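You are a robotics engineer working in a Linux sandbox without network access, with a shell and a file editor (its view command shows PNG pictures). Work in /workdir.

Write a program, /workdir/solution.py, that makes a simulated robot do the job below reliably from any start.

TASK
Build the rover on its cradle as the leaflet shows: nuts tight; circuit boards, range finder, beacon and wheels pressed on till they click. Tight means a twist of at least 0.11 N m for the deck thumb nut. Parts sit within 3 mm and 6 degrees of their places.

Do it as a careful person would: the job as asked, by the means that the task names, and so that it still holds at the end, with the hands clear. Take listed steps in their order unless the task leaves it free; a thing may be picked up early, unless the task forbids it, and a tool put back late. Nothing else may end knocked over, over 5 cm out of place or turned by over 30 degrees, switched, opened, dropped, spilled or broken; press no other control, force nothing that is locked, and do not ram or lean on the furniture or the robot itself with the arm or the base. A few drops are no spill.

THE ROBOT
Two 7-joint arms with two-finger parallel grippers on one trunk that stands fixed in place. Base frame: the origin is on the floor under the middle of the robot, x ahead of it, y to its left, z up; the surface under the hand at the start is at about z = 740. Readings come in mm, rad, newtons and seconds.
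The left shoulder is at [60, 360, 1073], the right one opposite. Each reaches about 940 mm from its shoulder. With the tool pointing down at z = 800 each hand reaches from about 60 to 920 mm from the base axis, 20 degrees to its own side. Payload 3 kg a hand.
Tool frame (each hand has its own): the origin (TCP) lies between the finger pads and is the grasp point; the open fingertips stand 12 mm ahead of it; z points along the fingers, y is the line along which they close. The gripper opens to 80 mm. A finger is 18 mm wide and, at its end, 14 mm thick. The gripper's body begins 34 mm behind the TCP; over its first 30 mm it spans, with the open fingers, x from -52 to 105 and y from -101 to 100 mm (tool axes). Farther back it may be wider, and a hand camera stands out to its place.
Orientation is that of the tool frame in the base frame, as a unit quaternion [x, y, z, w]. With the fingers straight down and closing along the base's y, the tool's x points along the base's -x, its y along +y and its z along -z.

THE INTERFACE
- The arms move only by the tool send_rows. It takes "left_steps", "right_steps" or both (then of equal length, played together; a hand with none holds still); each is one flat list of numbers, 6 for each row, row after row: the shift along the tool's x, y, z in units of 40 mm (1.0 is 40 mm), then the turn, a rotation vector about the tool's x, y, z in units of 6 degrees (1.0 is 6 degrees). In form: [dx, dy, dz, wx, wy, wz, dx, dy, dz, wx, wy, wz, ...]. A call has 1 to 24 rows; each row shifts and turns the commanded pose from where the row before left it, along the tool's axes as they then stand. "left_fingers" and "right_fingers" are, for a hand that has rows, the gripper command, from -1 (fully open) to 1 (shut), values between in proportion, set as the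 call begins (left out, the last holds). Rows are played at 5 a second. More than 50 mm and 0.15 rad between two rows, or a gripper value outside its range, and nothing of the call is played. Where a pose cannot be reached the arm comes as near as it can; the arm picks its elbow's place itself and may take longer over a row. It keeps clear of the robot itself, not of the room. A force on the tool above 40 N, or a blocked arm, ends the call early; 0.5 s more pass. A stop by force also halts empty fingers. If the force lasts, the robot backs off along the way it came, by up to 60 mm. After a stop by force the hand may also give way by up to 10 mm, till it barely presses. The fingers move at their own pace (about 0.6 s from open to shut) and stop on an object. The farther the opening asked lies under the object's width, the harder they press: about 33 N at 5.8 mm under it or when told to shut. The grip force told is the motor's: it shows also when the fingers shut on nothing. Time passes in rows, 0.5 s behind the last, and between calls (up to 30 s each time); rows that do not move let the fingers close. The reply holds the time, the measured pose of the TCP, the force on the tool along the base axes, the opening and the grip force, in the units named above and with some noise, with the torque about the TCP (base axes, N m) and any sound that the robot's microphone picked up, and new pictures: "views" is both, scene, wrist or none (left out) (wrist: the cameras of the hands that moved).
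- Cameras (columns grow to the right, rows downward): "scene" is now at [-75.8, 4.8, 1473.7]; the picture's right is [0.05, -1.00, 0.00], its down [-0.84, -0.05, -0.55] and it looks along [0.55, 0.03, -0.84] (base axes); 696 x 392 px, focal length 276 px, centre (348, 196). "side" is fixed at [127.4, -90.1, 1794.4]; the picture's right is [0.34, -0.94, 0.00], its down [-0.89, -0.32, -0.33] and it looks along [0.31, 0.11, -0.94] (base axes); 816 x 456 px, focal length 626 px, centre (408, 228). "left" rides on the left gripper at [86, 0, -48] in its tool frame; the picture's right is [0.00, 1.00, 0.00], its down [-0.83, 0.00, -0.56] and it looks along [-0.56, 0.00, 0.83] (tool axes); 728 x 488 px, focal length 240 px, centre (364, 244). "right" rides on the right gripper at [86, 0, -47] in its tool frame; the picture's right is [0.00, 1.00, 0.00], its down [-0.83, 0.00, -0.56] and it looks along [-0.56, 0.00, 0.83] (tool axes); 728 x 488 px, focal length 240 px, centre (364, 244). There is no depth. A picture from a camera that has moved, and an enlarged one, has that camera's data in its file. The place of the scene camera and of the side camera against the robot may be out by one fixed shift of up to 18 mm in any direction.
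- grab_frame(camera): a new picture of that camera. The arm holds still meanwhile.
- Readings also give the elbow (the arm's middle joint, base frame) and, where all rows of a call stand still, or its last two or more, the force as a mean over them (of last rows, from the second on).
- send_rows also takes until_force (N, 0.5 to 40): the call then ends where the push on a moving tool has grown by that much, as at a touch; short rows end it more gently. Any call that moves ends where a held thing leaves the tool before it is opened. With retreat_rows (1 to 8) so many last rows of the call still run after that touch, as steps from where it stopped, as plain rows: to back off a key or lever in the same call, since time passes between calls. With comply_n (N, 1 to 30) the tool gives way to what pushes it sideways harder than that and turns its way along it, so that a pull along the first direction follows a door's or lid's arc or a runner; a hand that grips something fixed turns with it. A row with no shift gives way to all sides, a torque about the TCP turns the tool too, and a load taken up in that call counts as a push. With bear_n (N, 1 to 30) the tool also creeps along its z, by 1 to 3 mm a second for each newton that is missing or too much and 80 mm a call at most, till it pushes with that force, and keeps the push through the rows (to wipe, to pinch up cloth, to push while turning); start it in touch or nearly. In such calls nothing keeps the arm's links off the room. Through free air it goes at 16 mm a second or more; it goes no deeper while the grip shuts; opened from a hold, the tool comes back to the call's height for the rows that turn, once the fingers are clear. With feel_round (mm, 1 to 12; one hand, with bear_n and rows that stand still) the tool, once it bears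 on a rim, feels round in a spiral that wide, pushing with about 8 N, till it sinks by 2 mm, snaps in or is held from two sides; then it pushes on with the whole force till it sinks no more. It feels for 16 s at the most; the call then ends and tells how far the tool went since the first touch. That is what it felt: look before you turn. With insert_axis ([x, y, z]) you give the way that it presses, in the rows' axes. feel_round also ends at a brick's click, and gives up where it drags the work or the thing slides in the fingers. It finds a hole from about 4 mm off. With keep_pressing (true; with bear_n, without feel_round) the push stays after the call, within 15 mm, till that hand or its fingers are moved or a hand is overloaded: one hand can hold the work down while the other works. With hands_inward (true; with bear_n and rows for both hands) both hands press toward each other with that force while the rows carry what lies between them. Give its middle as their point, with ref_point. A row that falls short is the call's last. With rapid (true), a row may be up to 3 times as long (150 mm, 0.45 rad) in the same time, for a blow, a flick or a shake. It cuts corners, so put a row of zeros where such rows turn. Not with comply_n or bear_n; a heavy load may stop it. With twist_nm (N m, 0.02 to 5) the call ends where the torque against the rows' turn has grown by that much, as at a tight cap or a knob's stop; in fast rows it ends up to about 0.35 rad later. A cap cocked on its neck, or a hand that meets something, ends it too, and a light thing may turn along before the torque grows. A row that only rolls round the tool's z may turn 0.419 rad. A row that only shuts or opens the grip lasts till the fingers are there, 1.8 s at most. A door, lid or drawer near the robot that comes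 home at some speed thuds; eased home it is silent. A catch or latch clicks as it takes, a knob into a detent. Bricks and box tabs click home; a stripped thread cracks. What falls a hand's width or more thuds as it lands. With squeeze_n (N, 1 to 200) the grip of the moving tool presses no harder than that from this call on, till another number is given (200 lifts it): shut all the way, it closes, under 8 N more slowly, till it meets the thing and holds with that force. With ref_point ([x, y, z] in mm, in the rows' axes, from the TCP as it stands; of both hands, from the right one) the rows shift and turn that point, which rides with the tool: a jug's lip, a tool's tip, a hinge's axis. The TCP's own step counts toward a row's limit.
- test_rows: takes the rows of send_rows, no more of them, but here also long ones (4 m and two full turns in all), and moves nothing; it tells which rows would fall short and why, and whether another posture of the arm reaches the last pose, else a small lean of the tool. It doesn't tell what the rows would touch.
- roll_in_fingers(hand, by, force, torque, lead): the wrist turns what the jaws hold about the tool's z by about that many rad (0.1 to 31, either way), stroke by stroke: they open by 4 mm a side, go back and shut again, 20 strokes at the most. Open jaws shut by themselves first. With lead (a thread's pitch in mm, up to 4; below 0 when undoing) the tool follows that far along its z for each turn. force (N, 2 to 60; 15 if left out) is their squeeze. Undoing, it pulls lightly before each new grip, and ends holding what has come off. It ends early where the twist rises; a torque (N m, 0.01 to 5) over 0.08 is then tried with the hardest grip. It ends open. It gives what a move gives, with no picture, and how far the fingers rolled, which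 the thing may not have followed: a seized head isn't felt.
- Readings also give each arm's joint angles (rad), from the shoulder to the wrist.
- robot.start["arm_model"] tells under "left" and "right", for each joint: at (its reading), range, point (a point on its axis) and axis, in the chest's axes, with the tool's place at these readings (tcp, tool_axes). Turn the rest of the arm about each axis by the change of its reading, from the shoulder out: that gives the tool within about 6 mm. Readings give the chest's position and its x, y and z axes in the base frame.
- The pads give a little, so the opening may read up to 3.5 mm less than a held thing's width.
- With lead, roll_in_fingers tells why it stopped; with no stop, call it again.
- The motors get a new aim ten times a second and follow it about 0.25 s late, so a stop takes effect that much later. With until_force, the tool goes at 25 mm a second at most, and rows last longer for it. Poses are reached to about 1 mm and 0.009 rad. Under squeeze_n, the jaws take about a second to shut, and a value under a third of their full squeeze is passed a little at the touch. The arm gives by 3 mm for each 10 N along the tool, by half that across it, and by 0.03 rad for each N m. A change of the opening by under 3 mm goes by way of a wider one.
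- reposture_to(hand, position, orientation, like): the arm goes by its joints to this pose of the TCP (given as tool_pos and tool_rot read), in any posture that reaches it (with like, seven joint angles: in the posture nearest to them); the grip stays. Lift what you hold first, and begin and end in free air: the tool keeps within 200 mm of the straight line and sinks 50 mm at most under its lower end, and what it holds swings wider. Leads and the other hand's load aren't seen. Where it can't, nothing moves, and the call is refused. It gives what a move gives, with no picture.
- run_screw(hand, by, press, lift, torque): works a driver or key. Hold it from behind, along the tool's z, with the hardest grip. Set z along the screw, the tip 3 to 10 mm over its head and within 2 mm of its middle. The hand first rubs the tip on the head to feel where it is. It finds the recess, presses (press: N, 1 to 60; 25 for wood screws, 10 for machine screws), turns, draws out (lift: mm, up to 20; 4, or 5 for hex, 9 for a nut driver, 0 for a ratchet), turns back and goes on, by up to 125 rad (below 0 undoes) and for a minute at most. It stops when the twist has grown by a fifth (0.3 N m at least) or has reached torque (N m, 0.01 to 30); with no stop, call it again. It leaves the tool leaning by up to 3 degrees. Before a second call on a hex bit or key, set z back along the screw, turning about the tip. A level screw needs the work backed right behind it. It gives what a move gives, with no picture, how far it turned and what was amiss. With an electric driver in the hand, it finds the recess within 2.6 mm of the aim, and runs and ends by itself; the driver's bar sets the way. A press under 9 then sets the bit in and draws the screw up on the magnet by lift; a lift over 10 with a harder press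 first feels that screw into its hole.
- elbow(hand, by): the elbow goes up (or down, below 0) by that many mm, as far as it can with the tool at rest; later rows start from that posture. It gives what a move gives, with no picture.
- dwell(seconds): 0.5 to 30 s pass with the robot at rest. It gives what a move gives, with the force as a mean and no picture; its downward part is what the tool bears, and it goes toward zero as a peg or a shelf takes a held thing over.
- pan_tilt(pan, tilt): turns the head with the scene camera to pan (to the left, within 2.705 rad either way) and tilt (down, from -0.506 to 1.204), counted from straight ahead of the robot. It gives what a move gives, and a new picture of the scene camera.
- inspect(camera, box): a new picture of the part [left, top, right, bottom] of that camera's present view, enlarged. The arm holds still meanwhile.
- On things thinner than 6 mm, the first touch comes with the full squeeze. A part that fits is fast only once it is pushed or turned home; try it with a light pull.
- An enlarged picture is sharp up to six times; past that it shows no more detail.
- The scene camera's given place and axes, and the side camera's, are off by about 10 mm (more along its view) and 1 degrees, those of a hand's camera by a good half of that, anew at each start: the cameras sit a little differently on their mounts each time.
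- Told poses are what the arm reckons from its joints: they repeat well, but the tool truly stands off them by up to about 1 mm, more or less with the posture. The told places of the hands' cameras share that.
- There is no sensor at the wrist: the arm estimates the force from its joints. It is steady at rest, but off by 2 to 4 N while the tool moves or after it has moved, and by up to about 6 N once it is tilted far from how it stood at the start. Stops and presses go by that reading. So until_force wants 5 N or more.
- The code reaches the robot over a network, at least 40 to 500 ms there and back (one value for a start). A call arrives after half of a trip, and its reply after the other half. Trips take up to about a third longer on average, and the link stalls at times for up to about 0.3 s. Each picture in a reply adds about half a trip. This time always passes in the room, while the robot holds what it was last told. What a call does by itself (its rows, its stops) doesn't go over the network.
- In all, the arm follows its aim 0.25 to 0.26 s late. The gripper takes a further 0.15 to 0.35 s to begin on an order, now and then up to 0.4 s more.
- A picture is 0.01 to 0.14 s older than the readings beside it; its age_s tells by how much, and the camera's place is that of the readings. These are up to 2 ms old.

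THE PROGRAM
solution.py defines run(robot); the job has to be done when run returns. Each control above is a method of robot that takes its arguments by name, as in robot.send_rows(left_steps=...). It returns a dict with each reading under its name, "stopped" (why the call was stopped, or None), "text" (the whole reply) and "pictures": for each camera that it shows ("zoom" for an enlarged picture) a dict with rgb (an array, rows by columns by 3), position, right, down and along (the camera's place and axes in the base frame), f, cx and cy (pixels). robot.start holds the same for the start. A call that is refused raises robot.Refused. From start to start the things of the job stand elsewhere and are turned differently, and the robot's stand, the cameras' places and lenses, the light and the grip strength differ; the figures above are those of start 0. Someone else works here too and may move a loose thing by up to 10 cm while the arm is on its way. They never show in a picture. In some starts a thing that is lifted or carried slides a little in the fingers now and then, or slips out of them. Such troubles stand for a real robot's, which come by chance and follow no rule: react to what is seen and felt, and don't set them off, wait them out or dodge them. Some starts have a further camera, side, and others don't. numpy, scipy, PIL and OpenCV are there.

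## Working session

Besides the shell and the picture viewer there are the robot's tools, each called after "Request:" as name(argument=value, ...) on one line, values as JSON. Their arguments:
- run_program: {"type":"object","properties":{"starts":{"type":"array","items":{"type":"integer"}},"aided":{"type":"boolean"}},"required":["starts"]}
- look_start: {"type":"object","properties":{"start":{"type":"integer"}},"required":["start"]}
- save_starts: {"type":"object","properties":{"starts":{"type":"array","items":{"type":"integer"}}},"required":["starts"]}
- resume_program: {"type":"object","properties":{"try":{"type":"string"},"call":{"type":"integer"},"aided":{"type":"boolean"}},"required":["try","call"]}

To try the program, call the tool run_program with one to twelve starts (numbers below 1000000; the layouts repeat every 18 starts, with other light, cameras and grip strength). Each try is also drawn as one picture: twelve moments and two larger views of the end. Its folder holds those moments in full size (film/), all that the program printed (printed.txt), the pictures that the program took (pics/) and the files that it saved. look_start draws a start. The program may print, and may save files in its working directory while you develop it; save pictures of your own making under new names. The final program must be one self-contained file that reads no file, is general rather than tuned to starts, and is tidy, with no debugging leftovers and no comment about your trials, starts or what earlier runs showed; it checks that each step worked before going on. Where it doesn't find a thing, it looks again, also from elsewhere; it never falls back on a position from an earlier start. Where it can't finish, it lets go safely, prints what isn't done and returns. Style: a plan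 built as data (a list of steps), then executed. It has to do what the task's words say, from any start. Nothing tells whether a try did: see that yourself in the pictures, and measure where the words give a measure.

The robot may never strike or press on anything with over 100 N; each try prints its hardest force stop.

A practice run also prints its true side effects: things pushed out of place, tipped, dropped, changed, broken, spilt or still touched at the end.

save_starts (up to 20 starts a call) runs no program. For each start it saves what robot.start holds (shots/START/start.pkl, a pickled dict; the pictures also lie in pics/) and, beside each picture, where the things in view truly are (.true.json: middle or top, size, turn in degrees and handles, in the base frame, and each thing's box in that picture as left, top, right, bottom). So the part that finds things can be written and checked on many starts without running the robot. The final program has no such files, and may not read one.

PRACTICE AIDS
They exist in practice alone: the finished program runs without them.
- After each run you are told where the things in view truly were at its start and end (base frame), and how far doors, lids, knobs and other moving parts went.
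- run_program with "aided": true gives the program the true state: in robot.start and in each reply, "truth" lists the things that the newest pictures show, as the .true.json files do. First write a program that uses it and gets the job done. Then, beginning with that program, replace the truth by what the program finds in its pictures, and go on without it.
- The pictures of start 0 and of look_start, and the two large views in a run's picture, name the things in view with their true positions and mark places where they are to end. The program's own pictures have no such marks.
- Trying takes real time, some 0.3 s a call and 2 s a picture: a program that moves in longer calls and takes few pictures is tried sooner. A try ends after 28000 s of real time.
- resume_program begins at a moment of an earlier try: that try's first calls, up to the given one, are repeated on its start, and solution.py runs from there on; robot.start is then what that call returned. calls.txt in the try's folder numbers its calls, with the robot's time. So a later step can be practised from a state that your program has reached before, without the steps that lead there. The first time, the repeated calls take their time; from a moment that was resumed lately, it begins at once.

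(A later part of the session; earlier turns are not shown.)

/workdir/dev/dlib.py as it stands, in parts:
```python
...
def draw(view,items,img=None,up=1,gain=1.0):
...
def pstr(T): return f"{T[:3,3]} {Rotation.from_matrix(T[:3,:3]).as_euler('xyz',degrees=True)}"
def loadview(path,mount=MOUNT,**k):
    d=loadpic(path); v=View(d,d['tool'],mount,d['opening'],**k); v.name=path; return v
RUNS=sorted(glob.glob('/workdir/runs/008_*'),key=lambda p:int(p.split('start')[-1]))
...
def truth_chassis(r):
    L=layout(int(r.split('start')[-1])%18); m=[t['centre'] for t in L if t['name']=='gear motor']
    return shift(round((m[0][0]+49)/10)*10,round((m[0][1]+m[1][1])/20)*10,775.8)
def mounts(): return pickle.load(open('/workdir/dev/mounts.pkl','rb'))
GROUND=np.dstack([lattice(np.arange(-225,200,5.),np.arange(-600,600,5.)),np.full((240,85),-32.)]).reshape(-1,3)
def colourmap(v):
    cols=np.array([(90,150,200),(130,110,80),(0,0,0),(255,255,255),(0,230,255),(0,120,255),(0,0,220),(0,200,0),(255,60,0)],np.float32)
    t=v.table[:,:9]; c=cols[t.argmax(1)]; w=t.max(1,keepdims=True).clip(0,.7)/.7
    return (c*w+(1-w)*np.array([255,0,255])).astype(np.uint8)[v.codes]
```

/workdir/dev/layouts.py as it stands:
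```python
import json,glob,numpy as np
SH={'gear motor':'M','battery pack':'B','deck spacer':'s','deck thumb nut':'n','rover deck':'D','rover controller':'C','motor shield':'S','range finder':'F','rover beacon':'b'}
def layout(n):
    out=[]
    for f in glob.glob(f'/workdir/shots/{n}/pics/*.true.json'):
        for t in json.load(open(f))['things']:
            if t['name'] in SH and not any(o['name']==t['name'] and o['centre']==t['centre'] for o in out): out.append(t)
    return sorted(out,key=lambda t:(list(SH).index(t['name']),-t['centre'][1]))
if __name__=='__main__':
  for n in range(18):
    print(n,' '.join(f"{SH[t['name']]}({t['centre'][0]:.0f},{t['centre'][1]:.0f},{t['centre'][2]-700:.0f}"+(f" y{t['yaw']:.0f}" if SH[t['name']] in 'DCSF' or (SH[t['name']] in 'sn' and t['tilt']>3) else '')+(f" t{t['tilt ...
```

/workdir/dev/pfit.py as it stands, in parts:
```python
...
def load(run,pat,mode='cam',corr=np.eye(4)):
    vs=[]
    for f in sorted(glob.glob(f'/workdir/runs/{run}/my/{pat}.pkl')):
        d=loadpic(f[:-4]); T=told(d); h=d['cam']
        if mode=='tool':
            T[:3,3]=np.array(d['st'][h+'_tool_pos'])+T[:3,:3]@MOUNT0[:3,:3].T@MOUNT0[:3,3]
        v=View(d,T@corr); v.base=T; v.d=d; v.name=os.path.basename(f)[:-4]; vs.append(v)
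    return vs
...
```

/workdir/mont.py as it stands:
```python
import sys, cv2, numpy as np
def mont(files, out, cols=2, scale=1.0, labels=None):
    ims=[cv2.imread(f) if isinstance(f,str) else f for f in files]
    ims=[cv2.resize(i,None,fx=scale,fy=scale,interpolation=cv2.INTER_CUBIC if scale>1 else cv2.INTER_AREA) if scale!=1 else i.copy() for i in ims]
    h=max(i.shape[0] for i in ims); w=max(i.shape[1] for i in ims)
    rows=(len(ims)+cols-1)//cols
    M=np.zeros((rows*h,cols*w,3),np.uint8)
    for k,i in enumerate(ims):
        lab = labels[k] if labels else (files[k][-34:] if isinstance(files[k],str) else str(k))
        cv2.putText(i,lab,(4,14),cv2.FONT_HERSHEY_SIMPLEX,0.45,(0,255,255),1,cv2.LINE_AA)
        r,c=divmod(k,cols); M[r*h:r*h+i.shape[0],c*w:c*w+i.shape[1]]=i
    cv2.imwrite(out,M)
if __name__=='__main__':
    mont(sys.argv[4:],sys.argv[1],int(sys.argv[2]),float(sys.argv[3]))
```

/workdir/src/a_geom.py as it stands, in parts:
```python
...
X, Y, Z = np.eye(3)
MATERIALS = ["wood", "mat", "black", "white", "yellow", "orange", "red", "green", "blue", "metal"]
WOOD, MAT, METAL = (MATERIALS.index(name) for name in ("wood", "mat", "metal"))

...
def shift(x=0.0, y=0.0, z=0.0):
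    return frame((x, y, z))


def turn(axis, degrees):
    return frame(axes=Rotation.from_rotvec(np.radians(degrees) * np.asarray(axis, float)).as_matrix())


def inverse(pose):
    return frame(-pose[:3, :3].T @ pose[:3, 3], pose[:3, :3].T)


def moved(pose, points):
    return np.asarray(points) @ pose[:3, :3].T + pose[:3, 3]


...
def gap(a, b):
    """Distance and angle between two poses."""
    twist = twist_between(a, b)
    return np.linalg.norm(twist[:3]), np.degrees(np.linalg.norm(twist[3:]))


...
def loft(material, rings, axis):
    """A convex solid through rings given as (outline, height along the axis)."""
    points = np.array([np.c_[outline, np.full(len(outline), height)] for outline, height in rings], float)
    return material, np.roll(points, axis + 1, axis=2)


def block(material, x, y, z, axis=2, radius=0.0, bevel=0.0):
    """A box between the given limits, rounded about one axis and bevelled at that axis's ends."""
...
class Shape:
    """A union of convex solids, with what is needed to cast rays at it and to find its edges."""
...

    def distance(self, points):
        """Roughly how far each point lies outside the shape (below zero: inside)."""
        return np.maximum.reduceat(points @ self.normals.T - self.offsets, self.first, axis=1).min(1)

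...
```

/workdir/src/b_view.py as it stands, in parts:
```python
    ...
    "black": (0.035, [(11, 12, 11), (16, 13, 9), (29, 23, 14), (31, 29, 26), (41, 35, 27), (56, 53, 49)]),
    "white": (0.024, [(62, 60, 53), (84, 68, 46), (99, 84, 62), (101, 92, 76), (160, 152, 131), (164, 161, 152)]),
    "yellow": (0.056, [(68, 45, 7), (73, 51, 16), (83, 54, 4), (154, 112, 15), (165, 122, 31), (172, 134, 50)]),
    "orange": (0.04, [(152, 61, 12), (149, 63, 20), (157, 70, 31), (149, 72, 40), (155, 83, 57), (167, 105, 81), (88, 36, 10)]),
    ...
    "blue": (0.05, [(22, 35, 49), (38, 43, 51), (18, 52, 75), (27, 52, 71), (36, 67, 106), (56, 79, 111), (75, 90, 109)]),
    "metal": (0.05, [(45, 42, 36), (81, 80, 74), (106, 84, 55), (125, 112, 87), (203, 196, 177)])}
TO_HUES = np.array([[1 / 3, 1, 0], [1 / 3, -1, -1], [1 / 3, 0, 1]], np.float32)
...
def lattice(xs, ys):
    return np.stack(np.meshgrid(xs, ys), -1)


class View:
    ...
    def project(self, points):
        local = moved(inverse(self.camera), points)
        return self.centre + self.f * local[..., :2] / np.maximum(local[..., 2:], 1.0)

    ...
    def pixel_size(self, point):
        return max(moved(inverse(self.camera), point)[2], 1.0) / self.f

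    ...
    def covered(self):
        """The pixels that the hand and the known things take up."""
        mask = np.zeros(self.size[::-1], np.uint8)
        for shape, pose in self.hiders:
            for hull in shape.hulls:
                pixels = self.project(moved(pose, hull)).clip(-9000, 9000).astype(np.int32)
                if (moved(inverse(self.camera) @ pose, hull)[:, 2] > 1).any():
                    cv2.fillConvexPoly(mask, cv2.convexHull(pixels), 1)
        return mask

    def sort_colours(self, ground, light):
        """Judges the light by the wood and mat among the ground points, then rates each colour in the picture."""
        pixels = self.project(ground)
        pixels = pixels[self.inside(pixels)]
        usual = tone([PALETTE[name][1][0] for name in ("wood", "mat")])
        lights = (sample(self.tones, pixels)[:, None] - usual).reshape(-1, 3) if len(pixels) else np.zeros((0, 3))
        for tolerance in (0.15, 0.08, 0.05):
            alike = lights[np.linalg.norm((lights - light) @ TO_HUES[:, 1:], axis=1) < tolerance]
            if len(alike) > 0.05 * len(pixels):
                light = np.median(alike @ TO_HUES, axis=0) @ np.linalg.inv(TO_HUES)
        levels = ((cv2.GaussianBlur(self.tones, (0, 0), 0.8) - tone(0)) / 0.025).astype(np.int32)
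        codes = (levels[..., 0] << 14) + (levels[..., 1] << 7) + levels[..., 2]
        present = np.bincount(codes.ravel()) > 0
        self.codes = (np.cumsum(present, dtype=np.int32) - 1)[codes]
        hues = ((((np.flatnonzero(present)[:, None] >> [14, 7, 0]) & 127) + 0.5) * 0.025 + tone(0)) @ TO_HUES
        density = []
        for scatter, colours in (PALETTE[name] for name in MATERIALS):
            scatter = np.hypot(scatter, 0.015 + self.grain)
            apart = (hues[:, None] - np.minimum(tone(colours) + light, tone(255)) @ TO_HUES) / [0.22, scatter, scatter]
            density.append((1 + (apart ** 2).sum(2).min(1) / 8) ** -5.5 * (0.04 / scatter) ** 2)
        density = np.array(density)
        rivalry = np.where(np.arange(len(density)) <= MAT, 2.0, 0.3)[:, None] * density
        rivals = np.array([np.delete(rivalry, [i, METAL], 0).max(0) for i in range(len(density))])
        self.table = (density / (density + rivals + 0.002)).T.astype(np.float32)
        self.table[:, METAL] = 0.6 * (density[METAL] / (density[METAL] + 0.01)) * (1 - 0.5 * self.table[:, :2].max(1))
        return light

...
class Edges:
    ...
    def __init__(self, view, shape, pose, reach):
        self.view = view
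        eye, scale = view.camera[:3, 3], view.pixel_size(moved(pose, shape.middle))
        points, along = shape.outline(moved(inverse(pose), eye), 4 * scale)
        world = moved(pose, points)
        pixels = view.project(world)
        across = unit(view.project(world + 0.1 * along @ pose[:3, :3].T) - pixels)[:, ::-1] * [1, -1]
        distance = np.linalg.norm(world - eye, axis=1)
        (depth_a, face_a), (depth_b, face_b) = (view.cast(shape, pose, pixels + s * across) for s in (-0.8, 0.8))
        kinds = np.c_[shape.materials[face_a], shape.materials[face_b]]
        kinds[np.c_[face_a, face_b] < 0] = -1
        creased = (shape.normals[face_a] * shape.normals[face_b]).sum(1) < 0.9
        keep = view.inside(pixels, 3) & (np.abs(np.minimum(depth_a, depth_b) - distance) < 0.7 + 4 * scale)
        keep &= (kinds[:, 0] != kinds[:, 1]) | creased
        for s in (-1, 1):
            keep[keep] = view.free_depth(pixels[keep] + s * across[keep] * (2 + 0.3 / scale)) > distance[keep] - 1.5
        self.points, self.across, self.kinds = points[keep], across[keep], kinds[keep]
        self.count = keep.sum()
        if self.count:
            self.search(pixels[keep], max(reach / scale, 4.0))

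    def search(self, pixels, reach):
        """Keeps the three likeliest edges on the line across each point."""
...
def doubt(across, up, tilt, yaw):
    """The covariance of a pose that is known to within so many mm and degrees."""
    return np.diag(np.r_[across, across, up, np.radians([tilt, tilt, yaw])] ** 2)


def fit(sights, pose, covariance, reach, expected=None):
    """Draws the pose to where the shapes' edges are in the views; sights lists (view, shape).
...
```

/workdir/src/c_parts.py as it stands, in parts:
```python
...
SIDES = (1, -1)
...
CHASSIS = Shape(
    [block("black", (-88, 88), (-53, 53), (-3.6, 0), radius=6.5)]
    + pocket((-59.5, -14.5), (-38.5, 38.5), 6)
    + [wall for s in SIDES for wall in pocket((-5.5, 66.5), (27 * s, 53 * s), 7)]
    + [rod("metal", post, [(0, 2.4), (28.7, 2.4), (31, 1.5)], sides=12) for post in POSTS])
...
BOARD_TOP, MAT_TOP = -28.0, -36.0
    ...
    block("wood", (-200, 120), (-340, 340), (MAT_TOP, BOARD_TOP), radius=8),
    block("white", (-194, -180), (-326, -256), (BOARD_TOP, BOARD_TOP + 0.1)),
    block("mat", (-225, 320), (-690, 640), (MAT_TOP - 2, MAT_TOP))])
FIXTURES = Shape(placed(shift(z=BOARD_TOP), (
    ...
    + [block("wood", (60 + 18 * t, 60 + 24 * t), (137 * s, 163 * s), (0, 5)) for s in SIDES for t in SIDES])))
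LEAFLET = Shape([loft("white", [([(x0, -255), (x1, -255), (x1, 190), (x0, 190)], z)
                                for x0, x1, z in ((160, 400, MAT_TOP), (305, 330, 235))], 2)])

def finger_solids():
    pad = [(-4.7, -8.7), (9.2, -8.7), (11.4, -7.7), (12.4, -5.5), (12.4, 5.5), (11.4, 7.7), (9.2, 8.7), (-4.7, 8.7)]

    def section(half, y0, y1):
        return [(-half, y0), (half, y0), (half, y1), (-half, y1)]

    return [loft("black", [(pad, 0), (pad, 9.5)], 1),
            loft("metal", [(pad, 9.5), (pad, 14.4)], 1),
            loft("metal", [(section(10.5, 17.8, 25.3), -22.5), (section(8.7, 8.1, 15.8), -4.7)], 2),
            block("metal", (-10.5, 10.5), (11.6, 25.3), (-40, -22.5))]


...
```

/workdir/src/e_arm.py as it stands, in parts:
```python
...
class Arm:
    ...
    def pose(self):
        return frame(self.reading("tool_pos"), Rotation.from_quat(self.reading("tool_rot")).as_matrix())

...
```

```bash
cd /workdir; cat > dev/t.py <<'E'
exec(open('/workdir/dev/dlib.py').read())
M=mounts(); L=pickle.load(open('dev/labels.pkl','rb'))
CODE=dict(deck='D',wheel='W',shield='S',battery='B',controller='C',motor='M',beacon='b',finder='F',nut='n',spacer='s'); N=dict(wheel=2,motor=2,nut=4,spacer=4)
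for r in RUNS[int(sys.argv[1])::2]:
    C=truth_chassis(r); t0=time.time(); vs=[]
    G=moved(C,np.insert(lattice(np.arange(-250,200,2.),np.arange(-680,630,2.)),2,-18,2))
    def floor(p):
        if p is None: return C[2,3]+BOARD_TOP
        x,y,_=moved(inverse(C),p); return C[2,3]+(BOARD_TOP if -200<x<120 and abs(y)<340 else MAT_TOP)
    for a in('left','right'):
        for i in range(4):
            v=loadview(f'{r}/my/tile_{a}{i}',M[r,a]); v.sort_colours(G[::4,::4].reshape(-1,3),np.zeros(3)); vs.append(v)
    known=[(CHASSIS,C),(LEAFLET,C)]; line=''
    lab=L[r]+[('W',C@shift(60,150*s,2)@turn(X,90),None) for s in SIDES]
    for name,kind in KINDS.items():
        cand=[]
        for v in vs:
            v.hiders=v.hand+known; cand+=search(v,kind,G,floor)
        cand.sort(key=lambda c:-c[0]); S=kind.shape; acc=[]
        for c in cand:
            if all(np.linalg.norm(moved(c[1],S.middle)-moved(o[1],S.middle))>S.radius for o in acc): acc.append(c)
        n=N.get(name,1); known+=[(S,c[1]) for c in acc[:n]]; line+=f' {CODE[name]}'
        for c in acc[:n]:
            d,p=min(((np.linalg.norm(moved(c[1],S.middle)-moved(p,S.middle)),p) for k,p,t in lab if k==CODE[name]),key=lambda x:x[0])
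            ang=gap(c[1],p)[1] if name in('deck','shield','controller','motor','finder','battery') else np.degrees(np.arccos(np.clip(c[1][:3,2]@p[:3,2],-1,1)))
            if name in('battery','spacer','wheel'): ang=min(ang,180-ang)
            line+=f' {c[0]*100:.0f}'+(f'[{d:.0f}mm]' if d>4 else '')+(f'[{ang:.0f}deg]' if ang>7 else '')
        line+=f'({acc[n][0]*100:.0f})' if len(acc)>n else ''
    print(r[-7:],f'{time.time()-t0:.0f}s',line,flush=True)
E
(python3 dev/t.py 0 > /tmp/o0 & python3 dev/t.py 1 > /tmp/o1; wait); cat /tmp/o0 /tmp/o1
```

```text
_start0 13s  D 60 W 42 41(9) S 43[8deg](9) B 36[6mm](20) C 46(11) M 52 49(15) b 45(19) F 49(15) n 58 56 55 50(26) s 60 52 44 43(40)
_start3 13s  D 60 W 44 44(10) S 55(10) B 61(13) C 49[4mm](6) M 52 51(14) b 34(21) F 26[5mm] n 62 61[177deg] 60[4mm] 52[94deg](36) s 54 52 49 49(34)
start10 11s  D 57 W 43 42(18) S 50(10) B 61(15) C 46 M 52 50(15) b 40(19) F 36 n 61 59 58 53(35) s 50 49 49 48(33)
start13 13s  D 61 W 45 44(16) S 56[5mm](9) B 56[5mm](19) C 49 M 53 52(15) b 42(22) F 37 n 62 60 60 54[5mm][121deg](34) s 59 57 54 53(36)
start16 12s  D 58 W 44 42(17) S 51[4mm](10) B 55(17) C 47 M 51 51(15) b 43(20) F 30 n 60[24deg] 54[101deg] 44[95deg] 43[92deg](27) s 51 44 42 38[60mm][89deg](33)
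start22 11s  D 58 W 46 43(17) S 51[5mm](6) B 37[5mm](16) C 41(7) M 51 47(19) b 38(24) F 32(12) n 59 55 52 51[82deg](29) s 48 46[4mm] 41 36(34)
_start2 12s  D 60 W 44 43(16) S 44[6mm](9) B 54(20) C 42(6) M 51 49(16) b 35(28) F 42 n 65 62 59[173deg] 50(25) s 60 41[8deg] 41 39(36)
_start7 12s  D 61 W 46 43(19) S 54(9) B 39(18) C 40[4mm] M 51 48(14) b 40(15) F 35 n 61 60 60 44[91deg](37) s 48 46 40[265mm][84deg] 39(28)
start12 12s  D 59 W 44 44(12) S 47(9) B 47(14) C 38 M 51 48(14) b 36(23) F 32 n 59 55[96deg] 55 50[5mm][85deg](31) s 53 48 42 36[290mm][85deg](34)
start15 12s  D 64 W 46 45(16) S 56(9) B 60(17) C 44(7) M 53 49(15) b 40(20) F 54 n 60 60 57 56(30) s 58 54 53 52(42)
start19 13s  D 59 W 46 44(14) S 44[9mm](9) B 39[5mm](18) C 47(5) M 52 50(15) b 39(29) F 34(20) n 61[4mm] 60 58 48[94deg](35) s 59 56 52 52(37)
start26 11s  D 63 W 43 43(14) S 52(11) B 56(14) C 42 M 53 47(14) b 42(21) F 26 n 63 62 59 59(24) s 58 52 49 41[7deg](37)
```

```bash
cd /workdir; python3 - <<'E'
s=open('dev/t.py').read()
s=s.replace("RUNS[int(sys.argv[1])::2]","[f'/workdir/runs/008_start{k}' for k in sys.argv[2:]]").replace("cand+=search(v,kind,G,floor)","cand+=[c+(v,) for c in search(v,kind,G,floor)]")
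s=s.replace("        n=N.get(name,1);","""        if name==sys.argv[1]:
            for c in (acc*8)[:8]:
                v=c[3]; q=v.project(moved(c[1],S.middle)); h=int(S.radius*2.2/v.pixel_size(c[1][:3,3]))
                im=np.vstack([cv2.resize(cv2.getRectSubPix(i,(2*h,2*h),tuple(map(float,q))),(230,230),interpolation=0) for i in(draw(v,[(S,c[1])],gain=1.3),colourmap(v))])
                cv2.putText(im,f'{c[0]:.2f} {c[2]:.2f} {moved(inverse(C),c[1][:3,3]).round()}',(0,225),0,.42,(0,255,255)); ims.append(im)
        n=N.get(name,1);""").replace("for r in [f","ims=[]\nfor r in [f")+"mont(ims,'v/a.png',8)\n"
open('dev/t_survey.py','w').write(s)
E
python3 dev/t_survey.py spacer 16 7 12
```

```text
start16 12s  D 58 W 44 42(17) S 51[4mm](10) B 55(17) C 47 M 51 51(15) b 43(20) F 30 n 60[24deg] 54[101deg] 44[95deg] 43[92deg](27) s 51 44 42 38[60mm][89deg](33)
_start7 12s  D 61 W 46 43(19) S 54(9) B 39(18) C 40[4mm] M 51 48(14) b 40(15) F 35 n 61 60 60 44[91deg](37) s 48 46 40[265mm][84deg] 39(28)
start12 12s  D 59 W 44 44(12) S 47(9) B 47(14) C 38 M 51 48(14) b 36(23) F 32 n 59 55[96deg] 55 50[5mm][85deg](31) s 53 48 42 36[290mm][85deg](34)
```

View /workdir/v/a.png

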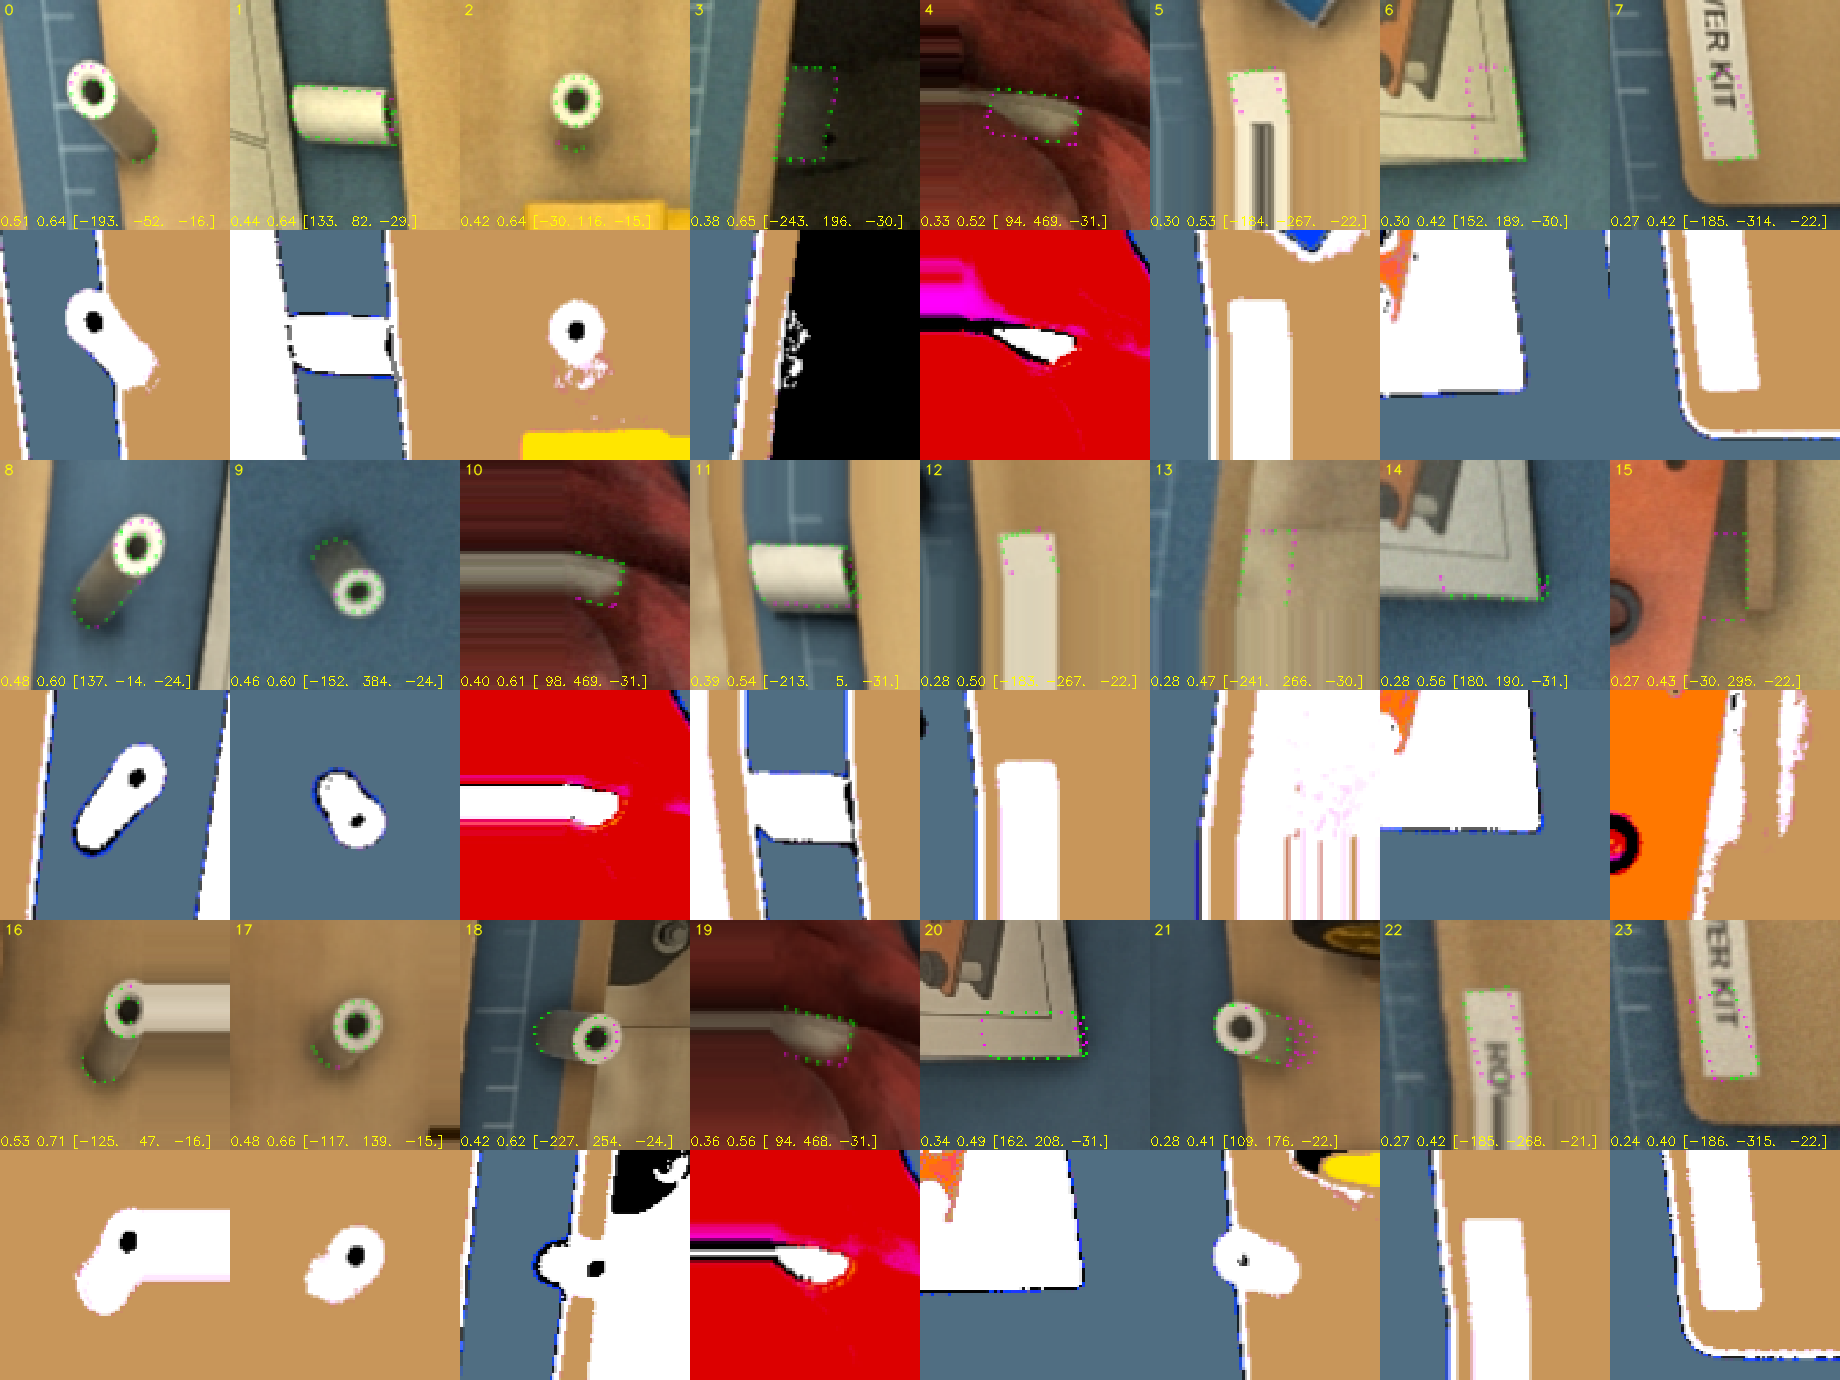

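```bash
cd /workdir; python3 - <<'E'
s=open('src/a_geom.py').read()
s=s.replace('''"black", "white", "yellow", "orange", "red", "green", "blue", "metal"]
WOOD, MAT, METAL = (MATERIALS.index(name) for name in ("wood", "mat", "metal"))''','''"black", "yellow", "orange", "red", "green", "blue", "white", "shade", "metal"]
MAT, WHITE, SHADE, METAL = (MATERIALS.index(name) for name in ("mat", "white", "shade", "metal"))''')
s=s.replace('''    def distance(self''','''    def looks(self, faces, pose):
        """The material that each face shows (-1: no face). White counts as shade unless it faces up."""
        material = np.where(faces >= 0, self.materials[faces], -1)
        return np.where((material == WHITE) & (self.normals[faces] @ pose[2, :3] < 0.5), SHADE, material)

    def distance(self''')
open('src/a_geom.py','w').write(s)
s=open('src/b_view.py').read()
s=s.replace('''    "white": (0.024, [(62, 60, 53), (84, 68, 46), (99, 84, 62), (101, 92, 76), (160, 152, 131), (164, 161, 152)]),
''','')
s=s.replace('''    "metal": (0.05''','''    "white": (0.03, [(160, 152, 131), (164, 161, 152), (225, 216, 192)]),
    "shade": (0.024, [(62, 60, 53), (84, 68, 46), (99, 84, 62), (101, 92, 76)]),
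    "metal": (0.05''')
s=s.replace('''        kinds = np.c_[shape.materials[face_a], shape.materials[face_b]]
        kinds[np.c_[face_a, face_b] < 0] = -1
''','''        kinds = shape.looks(np.c_[face_a, face_b], pose)
''')
s=s.replace("keep &= (kinds[:, 0] != kinds[:, 1]) | creased","keep &= (np.minimum(face_a, face_b) < 0) != (np.maximum(face_a, face_b) < 0) | creased | (shape.materials[face_a] != shape.materials[face_b])" if 0 else "keep &= np.where((kinds < 0).any(1), (kinds >= 0).any(1), creased | (shape.materials[face_a] != shape.materials[face_b]))")
s=s.replace('''        self.table[:, METAL] =''','''        self.table[:, SHADE] = self.table[:, [WHITE, SHADE]].max(1)
        self.table[:, METAL] =''')
s=s.replace("return mask\n","return cv2.dilate(mask, np.ones((5, 5), np.uint8))\n")
open('src/b_view.py','w').write(s)
s=open('src/c_parts.py').read()
a=s.index("LEAFLET ="); b=s.index("def finger_solids")
s=s[:a]+'''CLUTTER = Shape([
    block("white", (-196, -178), (-328, -254), (BOARD_TOP, BOARD_TOP + 0.1)),
    block("red", (20, 330), (390, 640), (MAT_TOP, 5)), block("green", (35, 330), (-690, -390), (MAT_TOP, 5))])
LEAFLET = Shape([loft("shade", [([(-x, -210), (x, -210), (x, 210), (-x, 210)], z) for x, z in ((148.5, 0), (1, 257))], 2)])


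'''+s[b:]
s=s.replace('''    block("white", (-194, -180), (-326, -256), (BOARD_TOP, BOARD_TOP + 0.1)),
''','')
open('src/c_parts.py','w').write(s)
s=open('dev/dlib.py').read()
s=s.replace("(0,0,0),(255,255,255),(0,230,255),(0,120,255),(0,0,220),(0,200,0),(255,60,0)]","(0,0,0),(0,230,255),(0,120,255),(0,0,220),(0,200,0),(255,60,0),(255,255,255),(170,170,170)]").replace("table[:,:9]","table[:,:10]")
open('dev/dlib.py','w').write(s)
E
cat > dev/t.py <<'E'
exec(open('/workdir/dev/dlib.py').read())
M=mounts(); ims=[]
for r in RUNS:
    C=truth_chassis(r); vs=[]
    for a in('left','right'):
        for n in (f'tile_{a}1',f'home_{a}'):
            v=loadview(f'{r}/my/{n}',M[r,a]); v.sort_colours(moved(C,GROUND),np.zeros(3)); vs.append(v)
    p,_,s=fit([(v,LEAFLET) for v in vs[1::2]],C@shift(308,-20,MAT_TOP),doubt(20,.5,.1,3),40)
    p2,_,s2=fit([(v,LEAFLET) for v in vs],p,doubt(20,5,3,3),10)
    print(r[-7:],pstr(inverse(C)@p),round(s,2),pstr(inverse(C)@p2),round(s2,2))
    if r[-2:] in('16','t7'): ims+=[draw(v,[(LEAFLET,p),(CLUTTER,C)]) for v in vs]
mont(ims,'v/a.png',4,.66)
E
python3 dev/t.py
```

```text
_start0 [312.02 -34.93 -35.17] [-0.01  0.02 -1.25] 0.41 [308.05 -34.98 -29.58] [ 0.03  1.34 -1.53] 0.66
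_start2 [297.85 -38.95 -35.45] [0.02 0.02 2.94] 0.41 [295.63 -39.41 -25.95] [ 0.22 -1.64  2.49] 0.6
_start3 [291.6  -11.01 -35.21] [-0.04  0.01  2.11] 0.42 [291.26  -8.59 -29.86] [ 0.22 -0.06  2.41] 0.57
_start7 [315.14 -15.61 -34.97] [ 0.05  0.01 -0.96] 0.39 [312.93 -15.75 -28.38] [ 0.21 -0.12 -0.88] 0.63
start10 [305.08 -10.89 -34.8 ] [-0.02  0.   -1.76] 0.4 [303.22 -11.93 -29.48] [-0.08  0.07 -1.78] 0.63
start12 [305.89   6.28 -35.64] [-0.05 -0.01  1.41] 0.4 [304.39   6.32 -32.19] [-0.26  0.22  1.11] 0.61
start13 [300.11  -5.63 -35.73] [-0.04  0.02  1.27] 0.43 [297.47  -4.85 -31.95] [0.17 1.08 1.49] 0.64
start15 [315.82 -19.13 -34.96] [0.01 0.02 4.92] 0.42 [312.38 -19.55 -29.53] [0.04 0.59 4.77] 0.67
start16 [301.18  -6.91 -35.58] [0.01 0.01 1.23] 0.42 [297.39  -7.58 -29.89] [-0.11  0.94  1.15] 0.63
start19 [312.21  11.44 -35.05] [-0.02  0.01 -1.66] 0.4 [310.34  10.17 -29.88] [-0.18  0.1  -1.99] 0.67
start22 [295.93  -0.62 -35.7 ] [-0.02  0.02 -2.05] 0.45 [295.27  -0.6  -30.73] [-0.11  0.79 -1.8 ] 0.64
start26 [302.31 -30.84 -35.12] [-0.    0.03  3.07] 0.42 [300.24 -29.43 -32.02] [0.25 0.4  3.44] 0.6
```

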